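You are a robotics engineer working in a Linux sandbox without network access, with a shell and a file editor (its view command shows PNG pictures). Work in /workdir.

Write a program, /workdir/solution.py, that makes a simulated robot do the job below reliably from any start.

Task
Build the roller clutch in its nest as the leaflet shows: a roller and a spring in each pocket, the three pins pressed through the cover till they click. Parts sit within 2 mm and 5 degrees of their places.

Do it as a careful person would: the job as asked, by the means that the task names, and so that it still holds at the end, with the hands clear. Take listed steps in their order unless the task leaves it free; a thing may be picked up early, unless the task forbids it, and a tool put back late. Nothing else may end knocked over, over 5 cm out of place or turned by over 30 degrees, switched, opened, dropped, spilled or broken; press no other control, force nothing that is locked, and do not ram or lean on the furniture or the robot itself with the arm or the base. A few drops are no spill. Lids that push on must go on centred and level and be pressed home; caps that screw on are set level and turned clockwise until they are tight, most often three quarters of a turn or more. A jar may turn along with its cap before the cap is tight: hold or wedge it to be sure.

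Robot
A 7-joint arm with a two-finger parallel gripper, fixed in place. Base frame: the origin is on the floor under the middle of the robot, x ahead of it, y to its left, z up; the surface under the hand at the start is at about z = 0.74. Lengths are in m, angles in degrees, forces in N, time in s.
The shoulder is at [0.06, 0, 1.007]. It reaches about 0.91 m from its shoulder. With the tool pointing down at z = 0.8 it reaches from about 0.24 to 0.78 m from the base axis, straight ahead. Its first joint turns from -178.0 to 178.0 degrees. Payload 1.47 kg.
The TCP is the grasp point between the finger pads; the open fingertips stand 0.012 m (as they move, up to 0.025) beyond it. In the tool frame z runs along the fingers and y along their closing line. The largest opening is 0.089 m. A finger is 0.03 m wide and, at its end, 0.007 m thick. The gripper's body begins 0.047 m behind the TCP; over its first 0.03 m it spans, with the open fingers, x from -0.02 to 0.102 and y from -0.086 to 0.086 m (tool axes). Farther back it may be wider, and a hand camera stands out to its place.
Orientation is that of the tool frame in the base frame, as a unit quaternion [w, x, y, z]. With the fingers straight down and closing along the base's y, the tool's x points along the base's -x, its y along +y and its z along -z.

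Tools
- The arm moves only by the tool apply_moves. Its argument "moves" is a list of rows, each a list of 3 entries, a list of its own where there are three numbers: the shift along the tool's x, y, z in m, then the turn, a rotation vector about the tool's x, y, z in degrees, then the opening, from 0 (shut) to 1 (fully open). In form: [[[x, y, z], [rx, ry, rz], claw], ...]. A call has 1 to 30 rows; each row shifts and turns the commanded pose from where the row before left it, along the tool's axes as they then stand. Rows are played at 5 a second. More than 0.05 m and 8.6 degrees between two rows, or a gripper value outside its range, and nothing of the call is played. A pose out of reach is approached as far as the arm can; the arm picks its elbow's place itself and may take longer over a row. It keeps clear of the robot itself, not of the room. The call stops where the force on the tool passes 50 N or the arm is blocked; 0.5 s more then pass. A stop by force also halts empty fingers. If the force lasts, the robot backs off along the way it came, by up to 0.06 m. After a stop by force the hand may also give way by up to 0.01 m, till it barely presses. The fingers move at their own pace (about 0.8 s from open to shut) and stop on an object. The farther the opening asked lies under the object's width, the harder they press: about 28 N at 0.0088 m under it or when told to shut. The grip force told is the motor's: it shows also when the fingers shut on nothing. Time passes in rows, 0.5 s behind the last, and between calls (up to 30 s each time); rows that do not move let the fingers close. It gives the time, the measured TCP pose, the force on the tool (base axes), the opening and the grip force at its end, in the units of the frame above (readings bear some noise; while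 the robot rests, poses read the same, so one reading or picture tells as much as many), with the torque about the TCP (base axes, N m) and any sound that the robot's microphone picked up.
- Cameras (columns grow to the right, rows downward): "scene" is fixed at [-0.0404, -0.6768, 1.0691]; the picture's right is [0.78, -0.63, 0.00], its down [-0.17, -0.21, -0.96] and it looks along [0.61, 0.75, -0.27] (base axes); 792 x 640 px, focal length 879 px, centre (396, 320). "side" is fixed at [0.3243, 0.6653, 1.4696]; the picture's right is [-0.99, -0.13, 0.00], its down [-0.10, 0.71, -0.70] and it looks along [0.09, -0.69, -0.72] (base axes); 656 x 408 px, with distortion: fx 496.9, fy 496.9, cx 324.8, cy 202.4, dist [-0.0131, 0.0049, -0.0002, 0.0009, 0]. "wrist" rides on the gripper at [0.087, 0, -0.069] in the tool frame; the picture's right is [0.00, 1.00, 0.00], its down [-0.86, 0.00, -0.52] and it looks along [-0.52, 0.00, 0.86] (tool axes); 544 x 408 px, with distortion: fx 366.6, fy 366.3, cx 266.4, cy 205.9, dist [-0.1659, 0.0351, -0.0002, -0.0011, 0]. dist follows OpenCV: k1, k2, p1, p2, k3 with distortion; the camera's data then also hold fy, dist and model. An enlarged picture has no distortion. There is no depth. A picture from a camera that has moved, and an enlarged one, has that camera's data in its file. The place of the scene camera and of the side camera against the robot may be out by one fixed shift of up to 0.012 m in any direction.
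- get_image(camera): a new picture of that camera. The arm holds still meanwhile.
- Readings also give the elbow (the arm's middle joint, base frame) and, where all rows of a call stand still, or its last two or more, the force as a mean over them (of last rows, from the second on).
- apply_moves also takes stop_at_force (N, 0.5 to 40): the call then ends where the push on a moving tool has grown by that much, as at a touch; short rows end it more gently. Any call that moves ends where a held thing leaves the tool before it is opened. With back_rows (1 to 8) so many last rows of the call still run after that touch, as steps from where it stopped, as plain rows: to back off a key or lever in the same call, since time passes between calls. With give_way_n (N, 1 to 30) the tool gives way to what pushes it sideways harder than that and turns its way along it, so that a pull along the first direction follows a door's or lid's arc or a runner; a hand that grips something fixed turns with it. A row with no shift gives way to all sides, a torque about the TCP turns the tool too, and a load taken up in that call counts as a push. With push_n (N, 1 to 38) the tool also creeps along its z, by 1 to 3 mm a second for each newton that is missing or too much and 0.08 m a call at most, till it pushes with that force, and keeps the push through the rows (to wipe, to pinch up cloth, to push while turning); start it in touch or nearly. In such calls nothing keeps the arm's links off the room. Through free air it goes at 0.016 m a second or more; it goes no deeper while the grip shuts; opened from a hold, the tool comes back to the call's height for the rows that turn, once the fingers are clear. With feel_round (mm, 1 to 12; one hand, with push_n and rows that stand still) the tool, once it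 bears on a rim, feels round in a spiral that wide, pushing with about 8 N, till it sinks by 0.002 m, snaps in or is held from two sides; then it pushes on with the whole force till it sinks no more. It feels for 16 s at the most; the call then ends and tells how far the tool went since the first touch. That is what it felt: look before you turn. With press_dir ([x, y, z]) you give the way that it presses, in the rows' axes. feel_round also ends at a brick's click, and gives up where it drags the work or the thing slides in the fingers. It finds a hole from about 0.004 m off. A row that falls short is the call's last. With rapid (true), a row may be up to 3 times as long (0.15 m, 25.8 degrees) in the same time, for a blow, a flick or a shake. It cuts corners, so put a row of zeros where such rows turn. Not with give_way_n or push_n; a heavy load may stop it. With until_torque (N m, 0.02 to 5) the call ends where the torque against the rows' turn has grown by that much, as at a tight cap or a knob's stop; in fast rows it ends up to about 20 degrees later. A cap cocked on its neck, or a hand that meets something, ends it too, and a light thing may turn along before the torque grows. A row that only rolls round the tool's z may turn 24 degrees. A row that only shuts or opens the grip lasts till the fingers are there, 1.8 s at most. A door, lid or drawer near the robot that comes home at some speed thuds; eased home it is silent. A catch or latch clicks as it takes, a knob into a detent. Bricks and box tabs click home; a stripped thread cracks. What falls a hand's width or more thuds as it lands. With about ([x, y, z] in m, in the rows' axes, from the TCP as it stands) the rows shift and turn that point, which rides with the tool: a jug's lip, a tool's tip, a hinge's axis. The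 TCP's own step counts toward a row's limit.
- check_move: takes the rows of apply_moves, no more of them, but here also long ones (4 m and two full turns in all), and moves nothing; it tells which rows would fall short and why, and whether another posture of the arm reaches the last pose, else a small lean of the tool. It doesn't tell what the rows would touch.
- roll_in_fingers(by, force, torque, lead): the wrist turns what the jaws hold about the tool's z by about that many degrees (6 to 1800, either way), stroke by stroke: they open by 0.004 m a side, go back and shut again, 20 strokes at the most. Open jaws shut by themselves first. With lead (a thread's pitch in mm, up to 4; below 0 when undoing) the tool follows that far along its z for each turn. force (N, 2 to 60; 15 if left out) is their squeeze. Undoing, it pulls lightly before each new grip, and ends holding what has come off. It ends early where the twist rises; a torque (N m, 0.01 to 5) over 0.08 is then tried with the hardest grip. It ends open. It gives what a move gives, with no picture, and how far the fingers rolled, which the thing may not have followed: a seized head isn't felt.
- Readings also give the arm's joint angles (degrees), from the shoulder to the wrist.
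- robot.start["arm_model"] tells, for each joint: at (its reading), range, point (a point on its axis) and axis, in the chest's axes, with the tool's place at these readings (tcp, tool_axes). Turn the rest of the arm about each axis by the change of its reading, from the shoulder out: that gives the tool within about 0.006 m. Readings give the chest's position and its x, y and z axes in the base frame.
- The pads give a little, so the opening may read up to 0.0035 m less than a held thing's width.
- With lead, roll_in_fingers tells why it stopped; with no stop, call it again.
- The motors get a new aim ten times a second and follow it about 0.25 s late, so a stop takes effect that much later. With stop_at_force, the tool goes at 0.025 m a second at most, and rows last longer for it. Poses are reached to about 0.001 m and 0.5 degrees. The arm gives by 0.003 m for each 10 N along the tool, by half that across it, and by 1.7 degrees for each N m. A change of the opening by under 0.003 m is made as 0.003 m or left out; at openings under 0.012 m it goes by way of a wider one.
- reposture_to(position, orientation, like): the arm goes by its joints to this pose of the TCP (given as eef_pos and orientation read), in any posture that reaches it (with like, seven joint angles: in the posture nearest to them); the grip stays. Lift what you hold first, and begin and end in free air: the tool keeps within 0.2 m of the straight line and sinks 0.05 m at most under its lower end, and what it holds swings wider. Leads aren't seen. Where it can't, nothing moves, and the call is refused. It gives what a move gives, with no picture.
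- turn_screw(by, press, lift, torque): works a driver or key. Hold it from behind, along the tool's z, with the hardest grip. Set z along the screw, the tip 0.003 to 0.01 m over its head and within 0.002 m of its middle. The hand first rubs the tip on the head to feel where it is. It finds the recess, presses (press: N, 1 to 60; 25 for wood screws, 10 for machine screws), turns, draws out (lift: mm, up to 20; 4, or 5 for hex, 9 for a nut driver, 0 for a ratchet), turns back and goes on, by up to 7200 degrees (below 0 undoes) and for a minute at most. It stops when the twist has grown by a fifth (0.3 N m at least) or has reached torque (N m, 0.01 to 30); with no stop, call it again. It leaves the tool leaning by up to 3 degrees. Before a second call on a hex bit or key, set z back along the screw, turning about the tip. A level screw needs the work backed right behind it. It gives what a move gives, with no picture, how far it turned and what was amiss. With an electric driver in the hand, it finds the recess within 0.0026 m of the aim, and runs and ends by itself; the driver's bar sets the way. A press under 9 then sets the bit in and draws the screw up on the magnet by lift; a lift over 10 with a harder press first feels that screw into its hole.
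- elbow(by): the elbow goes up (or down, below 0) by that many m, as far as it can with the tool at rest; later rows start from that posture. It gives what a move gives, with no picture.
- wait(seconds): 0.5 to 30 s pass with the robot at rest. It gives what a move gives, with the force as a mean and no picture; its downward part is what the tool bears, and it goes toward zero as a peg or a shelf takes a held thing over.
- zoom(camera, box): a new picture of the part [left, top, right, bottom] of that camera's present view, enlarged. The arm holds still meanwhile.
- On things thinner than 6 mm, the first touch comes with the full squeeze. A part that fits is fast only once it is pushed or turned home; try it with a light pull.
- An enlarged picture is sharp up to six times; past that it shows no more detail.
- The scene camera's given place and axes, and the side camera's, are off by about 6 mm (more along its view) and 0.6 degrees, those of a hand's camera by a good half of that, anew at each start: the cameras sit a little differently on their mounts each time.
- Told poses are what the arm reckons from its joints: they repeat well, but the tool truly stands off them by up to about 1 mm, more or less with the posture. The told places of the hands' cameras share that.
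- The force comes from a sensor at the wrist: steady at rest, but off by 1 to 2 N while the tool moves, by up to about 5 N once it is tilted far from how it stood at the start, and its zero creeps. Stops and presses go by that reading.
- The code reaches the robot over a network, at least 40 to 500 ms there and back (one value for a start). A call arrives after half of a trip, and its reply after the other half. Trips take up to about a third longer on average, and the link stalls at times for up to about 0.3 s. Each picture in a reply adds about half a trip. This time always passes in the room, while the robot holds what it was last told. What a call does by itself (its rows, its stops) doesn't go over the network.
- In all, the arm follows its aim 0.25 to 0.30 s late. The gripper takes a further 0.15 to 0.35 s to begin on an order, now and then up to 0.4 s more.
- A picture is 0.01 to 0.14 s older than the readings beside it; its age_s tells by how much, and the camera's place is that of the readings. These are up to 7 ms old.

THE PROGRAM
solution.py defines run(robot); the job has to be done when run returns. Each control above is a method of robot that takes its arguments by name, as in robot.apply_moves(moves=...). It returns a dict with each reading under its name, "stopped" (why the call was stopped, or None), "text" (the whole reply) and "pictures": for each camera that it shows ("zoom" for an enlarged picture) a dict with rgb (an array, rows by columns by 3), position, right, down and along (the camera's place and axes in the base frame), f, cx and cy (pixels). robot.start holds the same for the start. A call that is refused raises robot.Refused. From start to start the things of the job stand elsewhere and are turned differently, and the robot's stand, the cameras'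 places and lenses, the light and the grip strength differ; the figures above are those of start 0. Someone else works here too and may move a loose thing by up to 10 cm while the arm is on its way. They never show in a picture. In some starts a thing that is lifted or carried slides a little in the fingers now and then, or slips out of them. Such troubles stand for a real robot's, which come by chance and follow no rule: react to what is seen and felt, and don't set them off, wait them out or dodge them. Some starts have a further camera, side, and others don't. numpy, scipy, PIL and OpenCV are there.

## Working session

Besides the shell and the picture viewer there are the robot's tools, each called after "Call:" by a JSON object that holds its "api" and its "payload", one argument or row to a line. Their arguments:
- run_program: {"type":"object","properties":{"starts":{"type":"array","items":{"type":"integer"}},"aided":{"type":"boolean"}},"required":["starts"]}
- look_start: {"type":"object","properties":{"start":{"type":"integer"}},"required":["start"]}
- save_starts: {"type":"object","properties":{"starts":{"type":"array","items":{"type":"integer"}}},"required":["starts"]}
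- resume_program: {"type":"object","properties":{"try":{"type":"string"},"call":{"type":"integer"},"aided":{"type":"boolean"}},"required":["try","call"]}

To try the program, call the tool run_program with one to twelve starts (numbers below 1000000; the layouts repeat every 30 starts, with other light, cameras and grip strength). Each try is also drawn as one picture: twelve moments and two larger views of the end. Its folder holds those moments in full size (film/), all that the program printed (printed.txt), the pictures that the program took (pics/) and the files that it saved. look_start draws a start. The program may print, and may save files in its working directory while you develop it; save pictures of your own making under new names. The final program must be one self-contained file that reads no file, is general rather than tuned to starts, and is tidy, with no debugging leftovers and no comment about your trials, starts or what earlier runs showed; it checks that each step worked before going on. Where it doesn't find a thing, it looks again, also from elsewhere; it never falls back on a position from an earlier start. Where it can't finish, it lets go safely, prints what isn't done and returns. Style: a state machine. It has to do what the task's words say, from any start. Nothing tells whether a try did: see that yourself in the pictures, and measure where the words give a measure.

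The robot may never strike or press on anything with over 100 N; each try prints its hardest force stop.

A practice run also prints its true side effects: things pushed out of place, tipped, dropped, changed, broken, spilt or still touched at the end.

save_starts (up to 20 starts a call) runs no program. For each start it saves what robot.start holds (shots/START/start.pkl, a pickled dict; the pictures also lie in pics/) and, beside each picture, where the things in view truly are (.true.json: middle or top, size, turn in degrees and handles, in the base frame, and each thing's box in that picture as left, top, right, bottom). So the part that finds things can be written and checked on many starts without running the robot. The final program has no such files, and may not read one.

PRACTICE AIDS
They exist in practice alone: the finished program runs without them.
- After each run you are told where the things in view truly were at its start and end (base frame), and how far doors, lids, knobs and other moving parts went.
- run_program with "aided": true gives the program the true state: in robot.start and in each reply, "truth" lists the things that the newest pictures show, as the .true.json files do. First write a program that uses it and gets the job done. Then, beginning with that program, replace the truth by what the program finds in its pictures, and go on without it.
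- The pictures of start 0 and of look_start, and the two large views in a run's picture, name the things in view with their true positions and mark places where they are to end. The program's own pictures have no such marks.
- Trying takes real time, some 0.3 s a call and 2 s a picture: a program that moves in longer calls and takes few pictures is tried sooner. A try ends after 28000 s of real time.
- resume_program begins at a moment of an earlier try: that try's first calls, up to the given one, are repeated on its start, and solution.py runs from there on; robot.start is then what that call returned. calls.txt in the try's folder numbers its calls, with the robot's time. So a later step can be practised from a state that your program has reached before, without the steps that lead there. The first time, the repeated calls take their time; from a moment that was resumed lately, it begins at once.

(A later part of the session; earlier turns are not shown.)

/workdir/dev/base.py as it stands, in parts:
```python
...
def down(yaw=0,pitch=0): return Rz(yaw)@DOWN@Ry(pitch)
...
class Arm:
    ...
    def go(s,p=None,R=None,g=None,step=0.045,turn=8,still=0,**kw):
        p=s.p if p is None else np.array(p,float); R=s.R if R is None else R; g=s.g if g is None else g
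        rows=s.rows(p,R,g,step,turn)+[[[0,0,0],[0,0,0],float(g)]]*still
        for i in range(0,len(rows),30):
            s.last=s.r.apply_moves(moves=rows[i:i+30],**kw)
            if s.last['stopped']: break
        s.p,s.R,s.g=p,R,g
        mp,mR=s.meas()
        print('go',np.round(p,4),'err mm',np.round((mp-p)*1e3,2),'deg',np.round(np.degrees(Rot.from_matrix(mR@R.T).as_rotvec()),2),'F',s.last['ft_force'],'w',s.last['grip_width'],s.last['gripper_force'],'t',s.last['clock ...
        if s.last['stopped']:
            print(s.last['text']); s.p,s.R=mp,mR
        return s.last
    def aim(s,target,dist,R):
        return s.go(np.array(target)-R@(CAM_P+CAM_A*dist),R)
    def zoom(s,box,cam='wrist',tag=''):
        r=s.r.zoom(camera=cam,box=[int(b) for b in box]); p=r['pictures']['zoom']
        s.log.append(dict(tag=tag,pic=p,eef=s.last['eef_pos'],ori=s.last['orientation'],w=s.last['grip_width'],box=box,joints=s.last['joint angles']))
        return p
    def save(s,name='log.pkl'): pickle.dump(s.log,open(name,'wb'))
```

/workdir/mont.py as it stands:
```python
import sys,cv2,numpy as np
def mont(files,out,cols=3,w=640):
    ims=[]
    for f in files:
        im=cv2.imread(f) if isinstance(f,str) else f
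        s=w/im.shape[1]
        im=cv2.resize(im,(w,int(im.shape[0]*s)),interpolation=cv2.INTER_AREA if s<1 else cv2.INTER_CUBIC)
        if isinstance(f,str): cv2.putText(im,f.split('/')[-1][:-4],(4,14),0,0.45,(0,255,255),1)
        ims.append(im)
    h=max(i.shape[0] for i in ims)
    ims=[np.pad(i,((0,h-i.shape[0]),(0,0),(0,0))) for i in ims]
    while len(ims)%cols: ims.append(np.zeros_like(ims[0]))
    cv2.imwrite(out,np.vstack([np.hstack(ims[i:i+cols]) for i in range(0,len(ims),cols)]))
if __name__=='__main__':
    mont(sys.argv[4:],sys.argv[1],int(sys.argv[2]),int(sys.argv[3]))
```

```bash
cd /workdir; head -c 4500 runs/004_start0/printed.txt; ls runs/004_start0 runs/004_start0/pics | head -30
```

```text
[0.56330997 0.01746251 0.785     ]
go [0.602  0.0175 0.8809] err mm [-0.24  0.34  0.09] deg [0.06 0.23 0.22] F [-0.1, 0.2, -0.5] w 0.0887 0.1 t 1.6 None [-149.2, -67.8, 109.2, 54.8, 49.5, 117.5, 157.4]
dict_keys(['stopped', 'text', 'clock', 'eef_pos', 'orientation', 'ft_force', 'ft_torque', 'grip_width', 'gripper_force', 'joint angles', 'elbow', "joints allow a turn about the tool's z of", 'chest position', 'chest axes', 'truth', 'pictures']) dict_keys([])
clock: 1.6
eef_pos: [0.6018, 0.0178, 0.881]
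orientation: [-0.271, -0.002, 0.963, 0.0]
ft_force: [-0.1, 0.2, -0.5]
ft_torque: [-0.03, 0.01, 0.01]
grip_width: 0.0887
gripper_force: 0.1
joint angles: [-149.2, -67.8, 109.2, 54.8, 49.5, 117.5, 157.4]
elbow: [0.324, 0.1, 1.102]
joints allow a turn about the tool's z of: [20.0, -350.0]
chest position: [-0.0001, -0.0002, 1.007]
chest axes: [[1.0, -0.0001, 0.0], [0.0001, 1.0, 0.0], [0.0, 0.0, 1.0]]
go [0.5602 0.0228 0.87  ] err mm [15.09 -1.94  4.21] deg [ 5.84 10.35 21.31] F [0.1, -0.2, -0.1] w 0.0887 0.0 t 5.0 None [-127.3, -94.4, 68.0, 94.6, 87.6, 123.2, 175.6]
go [0.5571 0.0175 0.87  ] err mm [17.49 -2.76  4.01] deg [ 5.89 10.39 21.82] F [0.0, 0.0, -0.1] w 0.0887 0.1 t 7.4 None [-127.6, -93.8, 68.6, 94.8, 86.9, 122.5, 114.4]
go [0.5602 0.0121 0.87  ] err mm [19.19 -1.09  2.71] deg [ 5.9  10.34 21.94] F [0.1, 0.0, -0.5] w 0.0887 0.1 t 10.0 None [-128.4, -93.1, 69.4, 93.6, 86.6, 121.6, 54.5]
go [0.5602 0.0121 0.92  ] err mm [29.19 -4.99  1.7 ] deg [ 5.9  10.34 21.85] F [0.0, 0.1, -0.1] w 0.0887 0.1 t 11.3 None [-132.1, -87.1, 67.2, 86.8, 83.0, 123.9, 55.8]
go [0.4717 0.01   0.8449] err mm [ 22.57 -32.3   17.19] deg [ 6.09 10.59 21.8 ] F [0.2, -0.3, -0.1] w 0.0887 0.0 t 13.8 None [-132.9, -100.4, 68.6, 82.7, 64.6, 134.5, 102.8]
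go [0.405  0.01   0.8295] err mm [ 25.29 -55.7   27.71] deg [ 5.89 10.54 21.63] F [-0.2, 0.1, -0.1] w 0.0887 0.1 t 15.9 None [-109.8, -96.2, 70.2, 139.1, 85.2, 115.1, 92.0]
go [0.405 0.01  0.92 ] err mm [ 43.09 -62.3   26.  ] deg [ 5.89 10.54 21.63] F [-0.1, 0.0, 0.0] w 0.0887 0.1 t 17.4 None [-117.1, -88.3, 59.5, 128.0, 75.2, 120.0, 92.4]
go [0.4337 0.021  0.8449] err mm [ 22.27 -48.2   24.19] deg [ 5.64 10.48 21.93] F [0.1, -0.1, -0.2] w 0.0887 0.1 t 19.2 None [-124.5, -96.3, 74.8, 94.5, 56.0, 127.5, 100.0]
go [0.367  0.021  0.8295] err mm [ 24.49 -70.8   35.91] deg [ 5.97 10.65 21.87] F [-0.4, 0.0, 0.1] w 0.0887 0.2 t 21.3 None [-107.6, -97.3, 67.3, 145.0, 81.0, 117.1, 87.7]
go [0.367 0.021 0.92 ] err mm [ 42.19 -78.    34.  ] deg [ 6.1  10.42 21.77] F [-0.2, -0.1, -0.4] w 0.0887 0.0 t 22.7 None [-115.3, -88.8, 56.0, 133.3, 70.3, 121.3, 87.7]
go [0.4327 0.075  0.8529] err mm [  4.07 -52.7   31.79] deg [ 5.91 10.6  21.61] F [0.1, 0.2, -0.3] w 0.0887 0.0 t 24.6 None [-118.2, -96.5, 72.3, 96.9, 55.3, 132.4, 102.0]
go [0.366  0.075  0.8375] err mm [  6.59 -76.9   43.21] deg [ 5.78 10.19 21.61] F [0.1, 0.1, 0.1] w 0.0887 0.1 t 26.6 None [-96.2, -97.7, 63.2, 149.3, 77.4, 117.2, 94.9]
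go [0.366 0.075 0.92 ] err mm [ 22.99 -82.4   41.6 ] deg [ 5.87 10.42 21.74] F [-0.1, 0.1, -0.2] w 0.0887 0.1 t 28.0 None [-104.0, -89.1, 52.8, 137.5, 67.1, 120.8, 94.2]
go [ 0.3937 -0.223   0.8439] err mm [113.27 -43.1   -2.91] deg [ 6.15 10.37 22.03] F [-0.2, 0.0, -0.4] w 0.0887 0.0 t 30.9 None [-161.1, -91.5, 81.9, 69.1, 55.3, 113.4, 95.1]
go [ 0.327  -0.223   0.8285] err mm [116.09 -66.6    8.31] deg [ 5.74 10.42 21.84] F [-0.1, 0.5, 0.0] w 0.0887 0.0 t 32.9 None [-152.6, -78.9, 83.8, 114.3, 80.4, 100.0, 71.7]
go [ 0.327 -0.223  0.92 ] err mm [133.69 -73.2    7.1 ] deg [ 5.78 10.77 21.62] F [-0.1, -0.1, 0.3] w 0.0887 0.1 t 34.3 None [-156.3, -73.1, 76.2, 104.1, 73.6, 107.4, 76.0]
go [ 0.5407 -0.225   0.8479] err mm [60.07 -7.1  -2.01] deg [ 7.87  0.13 20.9 ] F [-0.1, 0.0, -0.3] w 0.0887 0.0 t 36.8 None [-175.5, -81.2, 94.4, 39.8, 58.2, 115.6, 115.6]
go [ 0.474  -0.225   0.8325] err mm [ 64.69 -28.9   -4.89] deg [ 7.93 -0.12 21.06] F [-0.1, 0.3, 0.0] w 0.0887 0.1 t 39.6 None [-152.0, -67.1, 94.9, 108.6, 84.6, 88.8, 80.7]
go [ 0.474  -0.225   0.8825] err mm [ 65.69 -35.6   -4.19] deg [ 7.61  0.12 21.1 ] F [-0.3, 0.1, -0.2] w 0.0887 0.0 t 41.6 None [-154.0, -69.4, 89.0, 95.1, 70.6, 96.5, 89.7]
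go [ 0.474  -0.225   0.8825] err mm [ 65.69 -35.6   -4.19] deg [ 7.61  0.12 21.1 ] F [-0.3, 0.2, -0.2] w 0.0887 0.0 t 43.3 None [-154.0, -69.4, 89.0, 95.1, 70.6, 96.5, 89.7]
go [ 0.474  -0.225   0.8825] err mm [ 65.79 -35.6   -4.29] deg [ 7.84  0.35 21.1 ] F [-0.3, 0.1, -0.2] w 0.0441 0.1 t 45.9 None [-154.4, -69.4, 89.2, 94.6, 70.4runs/004_start0:
calls.txt
film
film.png
log.pkl
pics
printed.txt
solution.py

runs/004_start0/pics:
000_scene.json
000_scene.png
000_side.json
000_side.png
000_wrist.json
000_wrist.png
002_zoom.json
002_zoom.png
003_zoom.json
003_zoom.png
004_zoom.json
004_zoom.png
005_zoom.json
005_zoom.png
006_zoom.json
006_zoom.png
007_zoom.json
007_zoom.png
009_zoom.json
009_zoom.png
```

```bash
cd /workdir; ls runs/004_start0/pics/*.png | tr '\n' ' '; python3 mont.py pics/a.png 3 640 runs/004_start0/pics/00[2-7]_zoom.png runs/004_start0/pics/009_zoom.png runs/004_start0/pics/01[13]_zoom.png; python3 -c "
import cv2;print(cv2.imread('runs/004_start0/pics/003_zoom.png').shape)"; cat runs/004_start0/pics/00[234]_zoom.json
```

```text
runs/004_start0/pics/000_scene.png runs/004_start0/pics/000_side.png runs/004_start0/pics/000_wrist.png runs/004_start0/pics/002_zoom.png runs/004_start0/pics/003_zoom.png runs/004_start0/pics/004_zoom.png runs/004_start0/pics/005_zoom.png runs/004_start0/pics/006_zoom.png runs/004_start0/pics/007_zoom.png runs/004_start0/pics/009_zoom.png runs/004_start0/pics/012_zoom.png runs/004_start0/pics/014_zoom.png runs/004_start0/pics/018_zoom.png runs/004_start0/pics/021_zoom.png runs/004_start0/pics/024_zoom.png runs/004_start0/pics/027_zoom.png runs/004_start0/pics/030_zoom.png runs/004_start0/pics/033_zoom.png runs/004_start0/pics/036_zoom.png runs/004_start0/pics/039_zoom.png runs/004_start0/pics/042_zoom.png runs/004_start0/pics/045_zoom.png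 runs/004_start0/pics/048_zoom.png runs/004_start0/pics/049_zoom.png runs/004_start0/pics/052_zoom.png runs/004_start0/pics/053_zoom.png runs/004_start0/pics/055_zoom.png runs/004_start0/pics/056_zoom.png runs/004_start0/pics/059_zoom.png runs/004_start0/pics/060_zoom.png (410, 544, 3)
{"position": [0.5639, 0.017, 0.9852], "right": [-0.0045, 1.0, 0.0006], "down": [1.0, 0.0045, -0.0016], "along": [-0.0016, 0.0006, -1.0], "f": 311.3, "cx": 263.9, "cy": 206.6, "age_s": 0.048}{"position": [0.5639, 0.0168, 0.9851], "right": [-0.004, 1.0, 0.0005], "down": [1.0, 0.004, -0.001], "along": [-0.001, 0.0005, -1.0], "f": 706.3, "cx": 272.3, "cy": 204.4, "age_s": 0.052}{"position": [0.5638, 0.0168, 0.9852], "right": [-0.0041, 1.0, 0.0005], "down": [1.0, 0.0041, -0.0005], "along": [-0.0005, 0.0005, -1.0], "f": 1426.5, "cx": 474.3, "cy": 397.0, "age_s": 0.032}[ WARN:0@0.091] global loadsave.cpp:275 findDecoder imread_('runs/004_start0/pics/01[13]_zoom.png'): can't open/read file: check file path/integrity
Traceback (most recent call last):
  File "/workdir/mont.py", line 15, in <module>
    mont(sys.argv[4:],sys.argv[1],int(sys.argv[2]),int(sys.argv[3]))
    ~~~~^^^^^^^^^^^^^^^^^^^^^^^^^^^^^^^^^^^^^^^^^^^^^^^^^^^^^^^^^^^^
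  File "/workdir/mont.py", line 6, in mont
    s=w/im.shape[1]
        ^^^^^^^^
AttributeError: 'NoneType' object has no attribute 'shape'
```

View /workdir/pics/a.png

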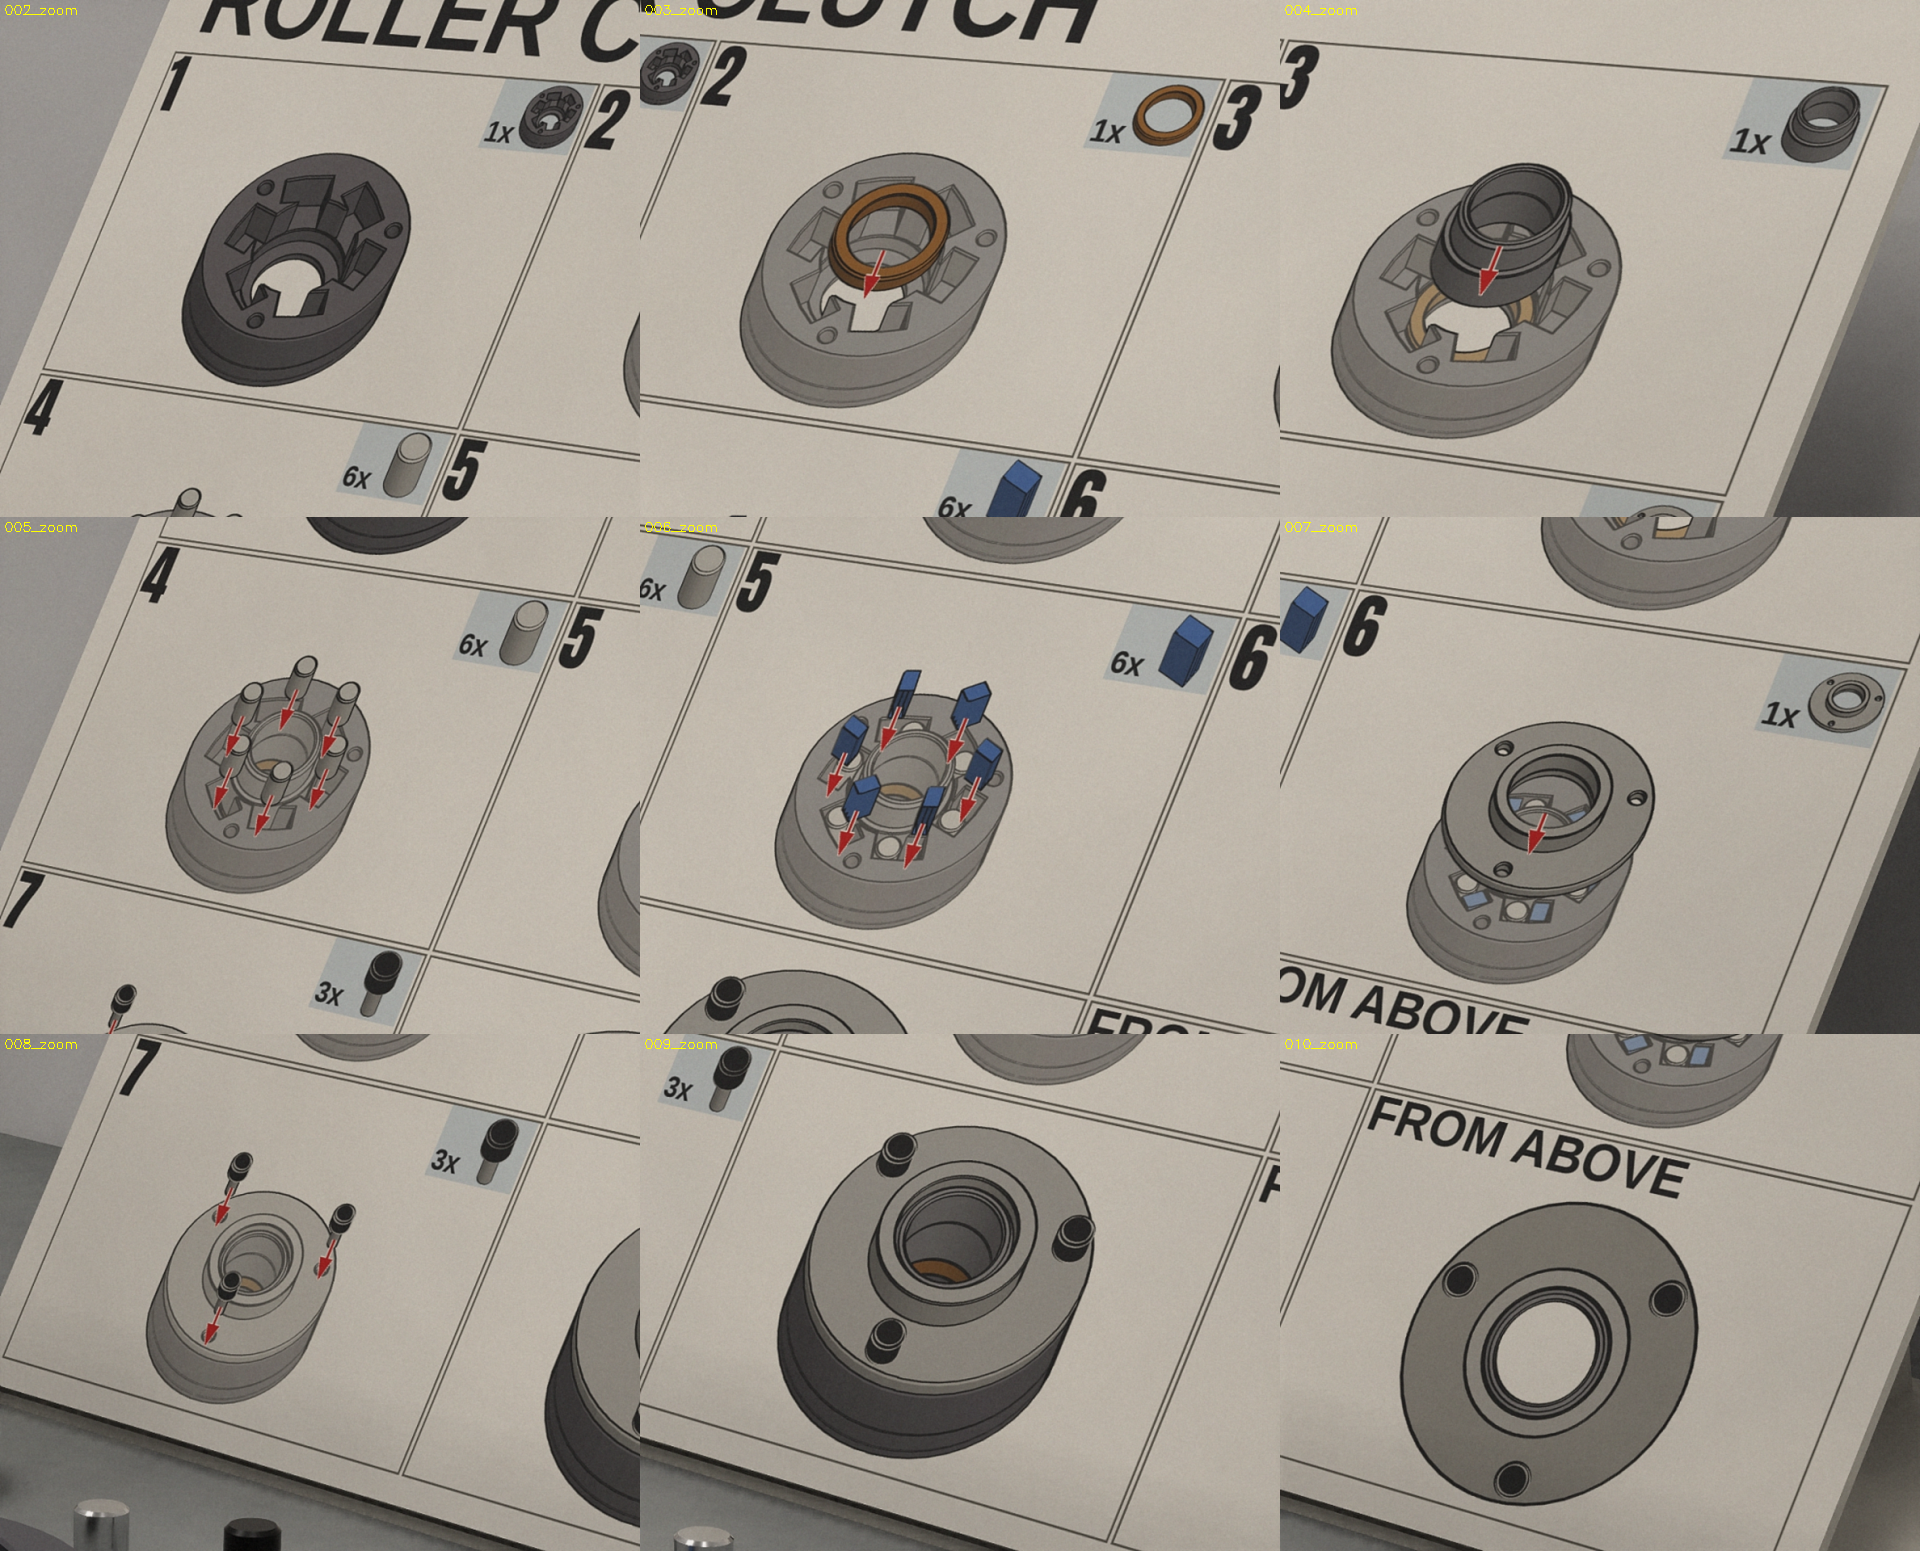

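```bash
cd /workdir; python3 mont.py pics/a.png 3 544 runs/004_start0/pics/00[2-7]_zoom.png runs/004_start0/pics/009_zoom.png runs/004_start0/pics/0{12,14,48,52,56}_zoom.png
```

```text
(no output)
```

View /workdir/pics/a.png

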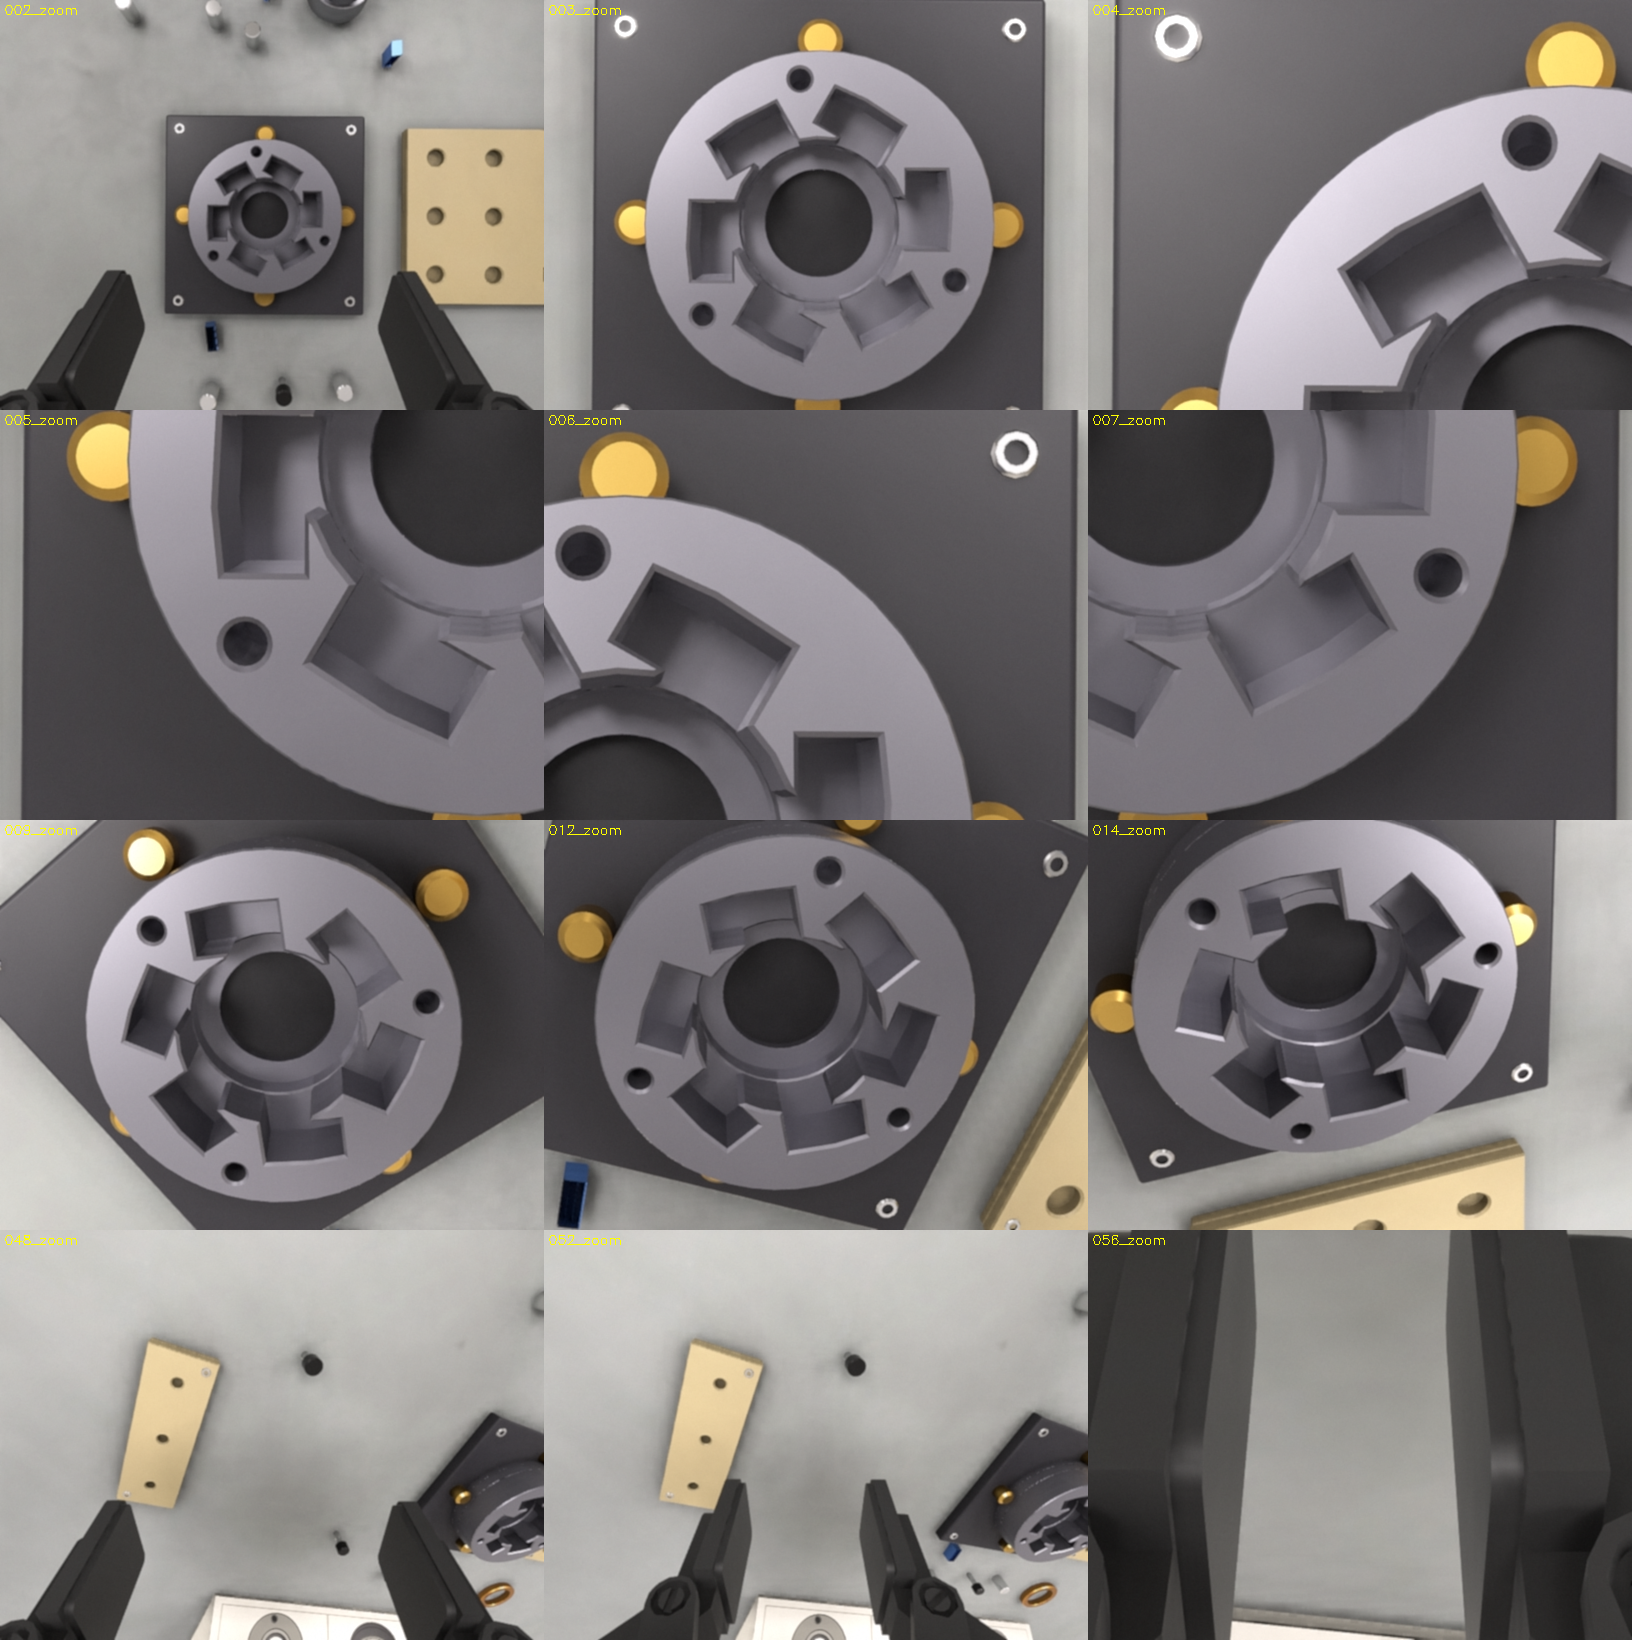

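```bash
cd /workdir; cat > summ2.py <<'E'
import json,pickle,numpy as np
for s in range(30):
    th=json.load(open(f'shots/{s}/pics/000_scene.true.json'))['things']
    st=pickle.load(open(f'shots/{s}/start.pkl','rb'))
    m=st['arm_model']; sh=np.array(m['point'][0])+st['chest position']
    d=sorted([(round(float(np.hypot(*(np.array(t['centre'])-sh)[:2])),3),t['name'].split()[-1]) for t in th])
    w=st['pictures']['wrist']
    P=np.array([t['centre'][:2] for t in th]); D=np.linalg.norm(P[:,None]-P,axis=2)+np.eye(len(P))
    print(s,np.round(sh,3),st['joint angles'],st['orientation'],d[0],d[-3:],w['rgb'].shape,w['f'],'mind',D.min().round(3), st['grip_width'])
E
python3 summ2.py; python3 - <<'E'
import pickle,numpy as np
from scipy.spatial.transform import Rotation as Rot
for s in (0,1,2,3,8):
    st=pickle.load(open(f'/workdir/shots/{s}/start.pkl','rb')); w=st['pictures']['wrist'];q=st['orientation'];R=Rot.from_quat(q[1:]+q[:1]).as_matrix()
    print(np.round(R.T@(w['position']-st['eef_pos']),4),np.round(R.T@w['along'],4),np.round(R.T@w['right'],4),w['cx'],w['cy'],w['dist'])
E
```

```text
0 [ 0.06  -0.     1.007] [-107.7, -51.6, 73.4, 104.1, 48.8, 93.7, 141.0] [0.0, 0.001, 1.0, -0.001] (0.336, 'spring') [(0.642, 'roller'), (0.644, 'roller'), (0.677, 'ring')] (408, 544, 3) 366.6 mind 0.033 0.0887
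1 [0.06  0.    1.007] [46.1, -5.6, 0.8, 114.9, 0.1, 70.8, -133.1] [-0.001, 0.0, 1.0, 0.0] (0.356, 'cover') [(0.69, 'ring'), (0.69, 'roller'), (0.77, 'spring')] (408, 544, 3) 366.6 mind 0.031 0.0888
2 [0.06  0.    1.007] [69.2, -22.2, -41.3, 127.5, -15.4, 70.1, -144.7] [0.001, 0.0, 1.0, 0.0] (0.371, 'roller') [(0.697, 'spring'), (0.707, 'spring'), (0.737, 'roller')] (408, 544, 3) 366.6 mind 0.038 0.0887
3 [0.06  0.    1.007] [48.5, -23.3, 0.7, 131.6, 0.3, 71.5, -131.0] [0.001, 0.0, 1.0, 0.001] (0.367, 'race') [(0.704, 'roller'), (0.725, 'roller'), (0.738, 'spring')] (408, 544, 3) 366.6 mind 0.036 0.0888
4 [0.06  0.    1.007] [51.9, -18.8, -39.5, 124.6, -12.6, 70.5, -161.8] [0.0, 0.0, 1.0, 0.0] (0.363, 'roller') [(0.72, 'spring'), (0.734, 'roller'), (0.779, 'spring')] (408, 544, 3) 366.6 mind 0.043 0.0889
5 [ 0.06  -0.     1.007] [40.1, 0.7, 0.8, 103.2, 0.0, 76.0, -139.1] [0.001, 0.0, 1.0, 0.001] (0.384, 'roller') [(0.675, 'ring'), (0.677, 'spring'), (0.706, 'spring')] (408, 544, 3) 366.6 mind 0.045 0.0889
6 [0.06  0.    1.007] [60.9, -11.5, 0.2, 109.7, 0.0, 81.9, -118.9] [0.0, 0.0, 1.0, -0.001] (0.367, 'spring') [(0.662, 'spring'), (0.691, 'spring'), (0.697, 'spring')] (408, 544, 3) 366.6 mind 0.043 0.0887
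7 [0.06  0.    1.007] [64.4, -33.0, -27.8, 119.8, -14.8, 90.0, -139.4] [0.0, 0.0, 1.0, 0.0] (0.356, 'pin') [(0.689, 'roller'), (0.709, 'roller'), (0.81, 'roller')] (408, 544, 3) 366.6 mind 0.034 0.0887
8 [ 0.06  -0.     1.007] [-40.5, -13.0, 4.8, 118.2, 1.1, 74.8, 143.8] [0.0, 0.0, 1.0, 0.0] (0.372, 'spring') [(0.693, 'ring'), (0.708, 'roller'), (0.751, 'roller')] (408, 544, 3) 366.6 mind 0.034 0.0887
9 [0.06  0.    1.007] [61.8, -38.2, -25.4, 131.6, -15.4, 84.1, -136.8] [-0.001, 0.001, 1.0, -0.001] (0.374, 'roller') [(0.656, 'spring'), (0.722, 'spring'), (0.737, 'spring')] (408, 544, 3) 366.6 mind 0.048 0.0888
10 [ 0.06  -0.     1.007] [-40.4, -16.7, 6.3, 118.5, 1.8, 78.2, 145.3] [0.0, 0.0, 1.0, 0.0] (0.369, 'ring') [(0.758, 'race'), (0.775, 'roller'), (0.824, 'spring')] (408, 544, 3) 366.6 mind 0.044 0.0888
11 [ 0.06  -0.     1.007] [-95.6, -50.5, 49.3, 116.3, 36.5, 99.7, 128.0] [0.0, 0.0, 1.0, 0.0] (0.424, 'ring') [(0.709, 'roller'), (0.738, 'roller'), (0.804, 'spring')] (408, 544, 3) 366.6 mind 0.035 0.0889
12 [0.06  0.    1.007] [51.6, -19.0, 0.6, 124.6, 0.2, 74.4, -127.9] [0.0, 0.0, 1.0, 0.001] (0.332, 'ring') [(0.735, 'spring'), (0.78, 'roller'), (0.788, 'spring')] (408, 544, 3) 366.6 mind 0.035 0.0889
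13 [ 0.06  -0.     1.007] [-39.7, -13.3, 8.2, 120.9, 2.0, 72.3, 147.7] [0.0, 0.0, 1.0, 0.0] (0.371, 'pin') [(0.764, 'roller'), (0.787, 'spring'), (0.809, 'roller')] (408, 544, 3) 366.6 mind 0.047 0.0888
14 [0.06  0.    1.007] [81.3, -61.0, -47.2, 121.9, -41.3, 104.5, -138.8] [-0.001, -0.001, 1.0, 0.001] (0.363, 'spring') [(0.702, 'roller'), (0.738, 'spring'), (0.762, 'roller')] (408, 544, 3) 366.6 mind 0.035 0.0888
15 [0.06  0.    1.007] [-32.6, -7.0, -7.0, 103.1, -0.9, 83.9, 140.6] [-0.001, 0.0, 1.0, 0.0] (0.351, 'spring') [(0.682, 'spring'), (0.697, 'roller'), (0.701, 'roller')] (408, 544, 3) 366.6 mind 0.058 0.0889
16 [0.06  0.    1.007] [34.8, 0.8, 1.1, 109.9, 0.0, 69.3, -144.0] [0.0, 0.001, 1.0, 0.0] (0.356, 'roller') [(0.669, 'spring'), (0.672, 'race'), (0.714, 'roller')] (408, 544, 3) 366.6 mind 0.035 0.0888
17 [ 0.06  -0.     1.007] [37.1, 1.8, 2.9, 107.2, -0.1, 71.1, -139.8] [0.0, 0.001, 1.0, 0.0] (0.318, 'roller') [(0.668, 'roller'), (0.69, 'roller'), (0.692, 'spring')] (408, 544, 3) 366.6 mind 0.033 0.089
18 [0.06  0.    1.007] [41.6, -8.1, 1.9, 120.7, 0.3, 67.5, -136.5] [0.0, 0.001, 1.0, 0.0] (0.301, 'ring') [(0.665, 'pin'), (0.687, 'roller'), (0.711, 'roller')] (408, 544, 3) 366.6 mind 0.046 0.0889
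19 [0.06  0.    1.007] [-36.4, -10.5, 2.5, 107.3, 0.4, 83.2, 146.0] [0.0, -0.001, 1.0, -0.001] (0.444, 'race') [(0.732, 'spring'), (0.754, 'spring'), (0.764, 'roller')] (408, 544, 3) 366.6 mind 0.041 0.0889
20 [0.06  0.    1.007] [44.5, 2.7, 1.5, 92.7, -0.1, 84.6, -134.1] [0.0, 0.0, 1.0, 0.0] (0.367, 'ring') [(0.678, 'spring'), (0.709, 'roller'), (0.773, 'spring')] (408, 544, 3) 366.6 mind 0.034 0.0888
21 [0.06  0.    1.007] [-39.4, -13.3, 12.2, 117.8, 2.9, 75.2, 151.8] [0.0, 0.0, 1.0, 0.0] (0.365, 'ring') [(0.717, 'roller'), (0.731, 'roller'), (0.768, 'spring')] (408, 544, 3) 366.6 mind 0.052 0.0888
22 [ 0.06  -0.     1.007] [34.1, 1.0, 2.5, 103.2, -0.1, 75.8, -143.4] [0.0, -0.001, 1.0, 0.0] (0.325, 'spring') [(0.66, 'pin'), (0.664, 'spring'), (0.718, 'roller')] (408, 544, 3) 366.6 mind 0.032 0.0887
23 [0.06  0.    1.007] [59.3, -25.7, 1.5, 124.2, 0.7, 81.5, -119.4] [0.0, 0.001, 1.0, 0.0] (0.372, 'ring') [(0.697, 'spring'), (0.7, 'roller'), (0.76, 'roller')] (408, 544, 3) 366.6 mind 0.036 0.0888
24 [0.06  0.    1.007] [-42.6, -12.7, 21.5, 121.2, 4.9, 70.7, 156.8] [0.0, 0.001, 1.0, 0.0] (0.281, 'spring') [(0.678, 'roller'), (0.719, 'spring'), (0.721, 'roller')] (408, 544, 3) 366.6 mind 0.037 0.0887
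25 [0.06  0.    1.007] [-47.1, -15.5, 31.0, 121.6, 8.2, 72.0, 160.5] [0.0, 0.001, 1.0, 0.0] (0.324, 'race') [(0.679, 'spring'), (0.7, 'ring'), (0.753, 'roller')] (408, 544, 3) 366.6 mind 0.03 0.0887
26 [ 0.06  -0.     1.007] [51.7, -6.0, 1.0, 114.9, 0.1, 71.0, -127.4] [0.0, 0.0, 1.0, 0.001] (0.341, 'cover') [(0.72, 'spring'), (0.766, 'roller'), (0.823, 'roller')] (408, 544, 3) 366.6 mind 0.037 0.0888
27 [ 0.06  -0.     1.007] [-43.8, -7.8, 16.3, 117.8, 2.3, 69.6, 151.5] [0.001, -0.001, 1.0, 0.0] (0.313, 'roller') [(0.682, 'spring'), (0.683, 'roller'), (0.726, 'ring')] (408, 544, 3) 366.6 mind 0.046 0.0889
28 [ 0.06  -0.     1.007] [50.4, -0.8, 1.3, 110.6, 0.0, 70.2, -128.3] [0.0, 0.0, 1.0, 0.0] (0.419, 'spring') [(0.753, 'cover'), (0.781, 'roller'), (0.843, 'spring')] (408, 544, 3) 366.6 mind 0.035 0.089
29 [0.06  0.    1.007] [65.1, -16.1, -31.3, 118.7, -8.5, 75.4, -143.0] [-0.001, 0.0, 1.0, 0.0] (0.388, 'roller') [(0.678, 'spring'), (0.744, 'spring'), (0.799, 'spring')] (408, 544, 3) 366.6 mind 0.047 0.0889
[ 0.0866 -0.0006 -0.0694] [-0.5178  0.0013  0.8555] [2.5e-03 1.0e+00 1.0e-04] 266.4 205.9 [-0.1659  0.0351 -0.0002 -0.0011  0.    ]
[ 0.0875  0.0004 -0.0691] [-0.5182 -0.0016  0.8553] [-1.6e-03  1.0e+00  9.0e-04] 266.4 205.9 [-0.1659  0.0351 -0.0002 -0.0011  0.    ]
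[ 0.0872 -0.0002 -0.0695] [-0.5145  0.0025  0.8575] [ 0.0016  1.     -0.002 ] 266.4 205.9 [-0.1659  0.0351 -0.0002 -0.0011  0.    ]
[ 0.0868 -0.0006 -0.0694] [-5.181e-01 -2.000e-04  8.552e-01] [5.e-04 1.e+00 7.e-04] 266.4 205.9 [-0.1659  0.0351 -0.0002 -0.0011  0.    ]
[ 0.0862 -0.0001 -0.0694] [-0.5176  0.0016  0.8556] [-2.e-04  1.e+00 -2.e-03] 266.4 205.9 [-0.1659  0.0351 -0.0002 -0.0011  0.    ]
```

```bash
cd /workdir; python3 - <<'E'
import re
s=open('dev/base.py').read()
s=s.replace("        if s.last['stopped']:\n            print(s.last['text']); s.p,s.R=mp,mR","        if s.last['stopped'] or np.linalg.norm(mp-p)>0.004 or Rot.from_matrix(mR@R.T).magnitude()>0.03:\n            print(s.last['text']); s.p,s.R=mp,mR")
s+='''    def repost(s,p,R,like):
        q=Rot.from_matrix(R).as_quat()
        s.last=s.r.reposture_to(position=list(map(float,p)),orientation=[float(q[3])]+list(map(float,q[:3])),like=list(map(float,like)))
        s.p,s.R=np.array(p,float),R
        print('repost',s.last['text'])
'''
open('dev/base.py','w').write(s)
E
cat > dev/e2.py <<'E'
def run(robot):
    a=Arm(robot)
    H=np.array([0.5665,0.0175,0.780])
    a.repost([0.5,0,0.95],down(90),[0,0,0,100,0,80,90])
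    print(robot.check_move(moves=[[[0,0,0],[0,0,120],1.0]]))
    print(robot.check_move(moves=[[[0,0.4,0.1],[0,0,0],1.0]]))
    for yaw in (30,90,150,210,270,330):
        a.aim(H,0.17,down(yaw,0)); a.go(still=2)
        a.zoom([266-136,206-102,266+136,206+102],tag='housing')
    for yaw in (330,210,90):
        a.go(R=down(yaw,0))
        a.aim(H,0.2,down(yaw,31.2)); a.go(still=2)
        a.zoom([266-136,206-102,266+136,206+102],tag='housing')
    a.aim(H,0.18,down(90,-20)); a.go(still=2)
    a.zoom([266-136,206-102,266+136,206+102],tag='housing')
    for t in robot.start['truth']:
        if t['name'] in ('inner race','clutch cover') or t['centre'][1] in (0.021,0.01,-0.225,0.169,-0.02):
            T=np.array(t['centre'])
            k=1 if t['name']=='clutch cover' else 0.55 if t['name'] in('inner race','bronze thrust ring') else 0.34
            a.go(a.p*[1,1,0]+[0,0,0.92],down(90))
            a.aim(T,0.2,down(90,31.2)); a.go(still=2)
            a.zoom([266-136*k,206-102*k,266+136*k,206+102*k],tag=t['name'])
            a.aim(T,0.19,down(90,-20)); a.go(still=2)
            a.zoom([266-136*k,206-102*k,266+136*k,206+102*k],tag=t['name'])
            a.go(a.p*[1,1,0]+[0,0,0.88],down(60))
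            a.aim(T,0.19,down(35,-10)); a.go(still=2)
            a.zoom([266-136*k,206-102*k,266+136*k,206+102*k],tag=t['name'])
    a.go(a.p*[1,1,0]+[0,0,0.95],down(60))
    sc=robot.start['pictures']['scene']
    P=sc['position']+0.55*(sc['along']*[1,1,0])/np.linalg.norm(sc['along'][:2])+[0,0,-0.03]
    def sz(X,half,tag):
        d=X-sc['position']; u=sc['cx']+sc['f']*d@sc['right']/(d@sc['along']); v=sc['cy']+sc['f']*d@sc['down']/(d@sc['along'])
        a.zoom([max(0,u-half),max(0,v-half*.8),u+half,v+half*.8],cam='scene',tag=tag)
    az=np.degrees(np.arctan2(sc['along'][1],sc['along'][0]))
    a.go(P,down(az))
    for g in (1,0.55,0.2,0.0):
        a.go(g=g,still=6); sz(P,110,'fing')
        a.zoom([266-136,204,266+136,408],tag='wfing')
    a.go(P,down(az+90),g=0.14,still=6); sz(P,66,'fing'); sz(P+[0,0,0.05],190,'fing')
    a.go(g=1,still=6); sz(P,66,'fing')
    for i in range(6):
        a.go(a.p+[0.0003,0,0])
    a.save()
E
cat dev/base.py dev/e2.py > solution.py
```

```text
(no output)
```

Call:
{"api": "run_program", "payload": {
  "starts": [0],
  "aided": true
}}

```text
start 0: the program ran to its end; ended at 170 s after 138 calls; force stops 0; side effects: none; picture: runs/005_start0/film.png
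truly, at the start (base frame, m): clutch roller middle [0.317, 0.222, 0.749], turned -149.0 degrees; accordion spring middle [0.376, 0.159, 0.749], turned 69.0 degrees; clutch roller middle [0.413, -0.085, 0.749], turned -8.0 degrees; accordion spring middle [0.438, 0.256, 0.749], turned 114.0 degrees; clutch roller middle [0.704, -0.021, 0.749], turned -51.0 degrees; accordion spring middle [0.446, 0.115, 0.749], turned -172.0 degrees; clutch roller middle [0.433, 0.01, 0.749], turned 178.0 degrees; accordion spring middle [0.373, 0.315, 0.749], turned -97.0 degrees; clutch roller middle [0.417, -0.019, 0.749], turned -21.0 degrees; accordion spring middle [0.395, 0.021, 0.749], turned -19.0 degrees; clutch roller middle [0.697, 0.079, 0.749], turned 12.0 degrees; accordion spring middle [0.661, -0.02, 0.745], turned -173.0 degrees; bronze thrust ring middle [0.715, 0.169, 0.744], turned -180.0 degrees; inner race middle [0.394, 0.075, 0.757], turned 84.0 degrees; clutch cover middle [0.355, -0.223, 0.748], turned -12.0 degrees; locking pin middle [0.502, -0.225, 0.752], turned 108.0 degrees
truly, at the end (base frame, m): clutch roller middle [0.317, 0.222, 0.749], turned -149.0 degrees; accordion spring middle [0.376, 0.159, 0.749], turned 69.0 degrees; clutch roller middle [0.413, -0.085, 0.749], turned -8.0 degrees; accordion spring middle [0.438, 0.256, 0.749], turned 114.0 degrees; clutch roller middle [0.704, -0.021, 0.749], turned -51.0 degrees; accordion spring middle [0.446, 0.115, 0.749], turned -172.0 degrees; clutch roller middle [0.433, 0.01, 0.749], turned 178.0 degrees; accordion spring middle [0.373, 0.315, 0.749], turned -97.0 degrees; clutch roller middle [0.417, -0.019, 0.749], turned -21.0 degrees; accordion spring middle [0.395, 0.021, 0.749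], turned -19.0 degrees; clutch roller middle [0.697, 0.079, 0.749], turned 12.0 degrees; accordion spring middle [0.661, -0.02, 0.745], turned -173.0 degrees; bronze thrust ring middle [0.715, 0.169, 0.744], turned -180.0 degrees; inner race middle [0.394, 0.075, 0.757], turned 84.0 degrees; clutch cover middle [0.355, -0.223, 0.748], turned -12.0 degrees; locking pin middle [0.502, -0.225, 0.752], turned 108.0 degrees
t_torque: [0.0, -0.06, -0.01]
grip_width: 0.0887
gripper_force: 0.0
joint angles: [-42.4, 3.4, 13.0, 115.3, -1.2, 61.1, 91.1]
elbow: [0.1191, -0.037, 1.2961]
joints allow a turn about the tool's z of: [80.0, -260.0]
chest position: [0.0, -0.0001, 1.007]
chest axes: [[1.0, 0.0, -0.0001], [0.0, 1.0, 0.0], [0.0001, 0.0, 1.0]]
go [ 0.3059 -0.2495  1.0391] err mm [ 0.32  0.7  -0.1 ] deg [-0.05  0.1   0.36] F [-0.2, 0.4, 0.0] w 0.0887 0.1 t 145.6 None [-52.2, -25.2, 5.7, 129.2, 2.4, 76.0, 81.1]
go [ 0.3059 -0.2495  1.0391] err mm [0.82 0.5  0.  ] deg [-0.05  0.1   0.36] F [-0.2, 0.3, -0.1] w 0.0887 0.1 t 147.6 None [-52.2, -25.1, 5.7, 129.1, 2.4, 76.0, 81.1]
go [ 0.3059 -0.2495  1.0391] err mm [0.82 0.5  0.  ] deg [-0.05  0.1   0.36] F [-0.2, 0.3, 0.0] w 0.0488 0.0 t 150.7 None [-52.2, -25.1, 5.7, 129.1, 2.4, 76.0, 81.1]
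go [ 0.3059 -0.2495  1.0391] err mm [0.82 0.5  0.  ] deg [-0.05  0.1   0.36] F [-0.2, 0.3, 0.0] w 0.0181 0.1 t 153.7 None [-52.2, -25.1, 5.7, 129.1, 2.4, 76.0, 81.1]
go [ 0.3059 -0.2495  1.0391] err mm [0.82 0.5  0.  ] deg [-0.05  0.1   0.36] F [-0.3, 0.4, -0.2] w 0.0 22.7 t 156.7 None [-52.2, -25.1, 5.7, 129.1, 2.4, 76.0, 81.1]
go [ 0.3059 -0.2495  1.0391] err mm [ 0.62  0.5  -0.1 ] deg [0.11 0.32 0.12] F [-0.5, 0.3, -0.2] w 0.012 0.0 t 161.3 None [-35.1, -25.1, -8.3, 128.9, -3.7, 76.3, -2.8]
go [ 0.3059 -0.2495  1.0391] err mm [ 0.62  0.5  -0.1 ] deg [0.11 0.32 0.12] F [-0.6, 0.2, -0.2] w 0.0887 0.1 t 164.5 None [-35.1, -25.1, -8.3, 128.9, -3.7, 76.3, -2.8]
go [ 0.3062 -0.2495  1.0391] err mm [ 0.32  0.5  -0.1 ] deg [0.11 0.32 0.12] F [-0.5, 0.3, -0.3] w 0.0887 0.0 t 165.6 None [-35.1, -25.1, -8.3, 128.9, -3.7, 76.3, -2.8]
go [ 0.3065 -0.2495  1.0391] err mm [ 0.02  0.5  -0.1 ] deg [0.11 0.32 0.12] F [-0.6, 0.3, -0.3] w 0.0887 0.1 t 166.4 None [-35.1, -25.1, -8.3, 128.9, -3.7, 76.3, -2.8]
go [ 0.3068 -0.2495  1.0391] err mm [1.02 0.4  0.  ] deg [0.11 0.32 0.12] F [-0.4, 0.3, -0.2] w 0.0887 0.0 t 167.3 None [-35.0, -24.9, -8.3, 128.8, -3.7, 76.2, -2.7]
go [ 0.3071 -0.2495  1.0391] err mm [ 0.72  0.5  -0.1 ] deg [0.11 0.32 0.12] F [-0.5, 0.3, -0.2] w 0.0887 0.0 t 168.1 None [-35.0, -24.9, -8.3, 128.8, -3.7, 76.2, -2.7]
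go [ 0.3074 -0.2495  1.0391] err mm [0.42 0.5  0.  ] deg [0.11 0.32 0.12] F [-0.6, 0.3, -0.2] w 0.0887 0.0 t 168.9 None [-35.0, -24.9, -8.3, 128.8, -3.7, 76.2, -2.7]
go [ 0.3077 -0.2495  1.0391] err mm [0.12 0.5  0.  ] deg [0.11 0.32 0.12] F [-0.6, 0.3, -0.1] w 0.0887 0.0 t 169.8 None [-35.0, -24.9, -8.3, 128.8, -3.7, 76.2, -2.7]
```

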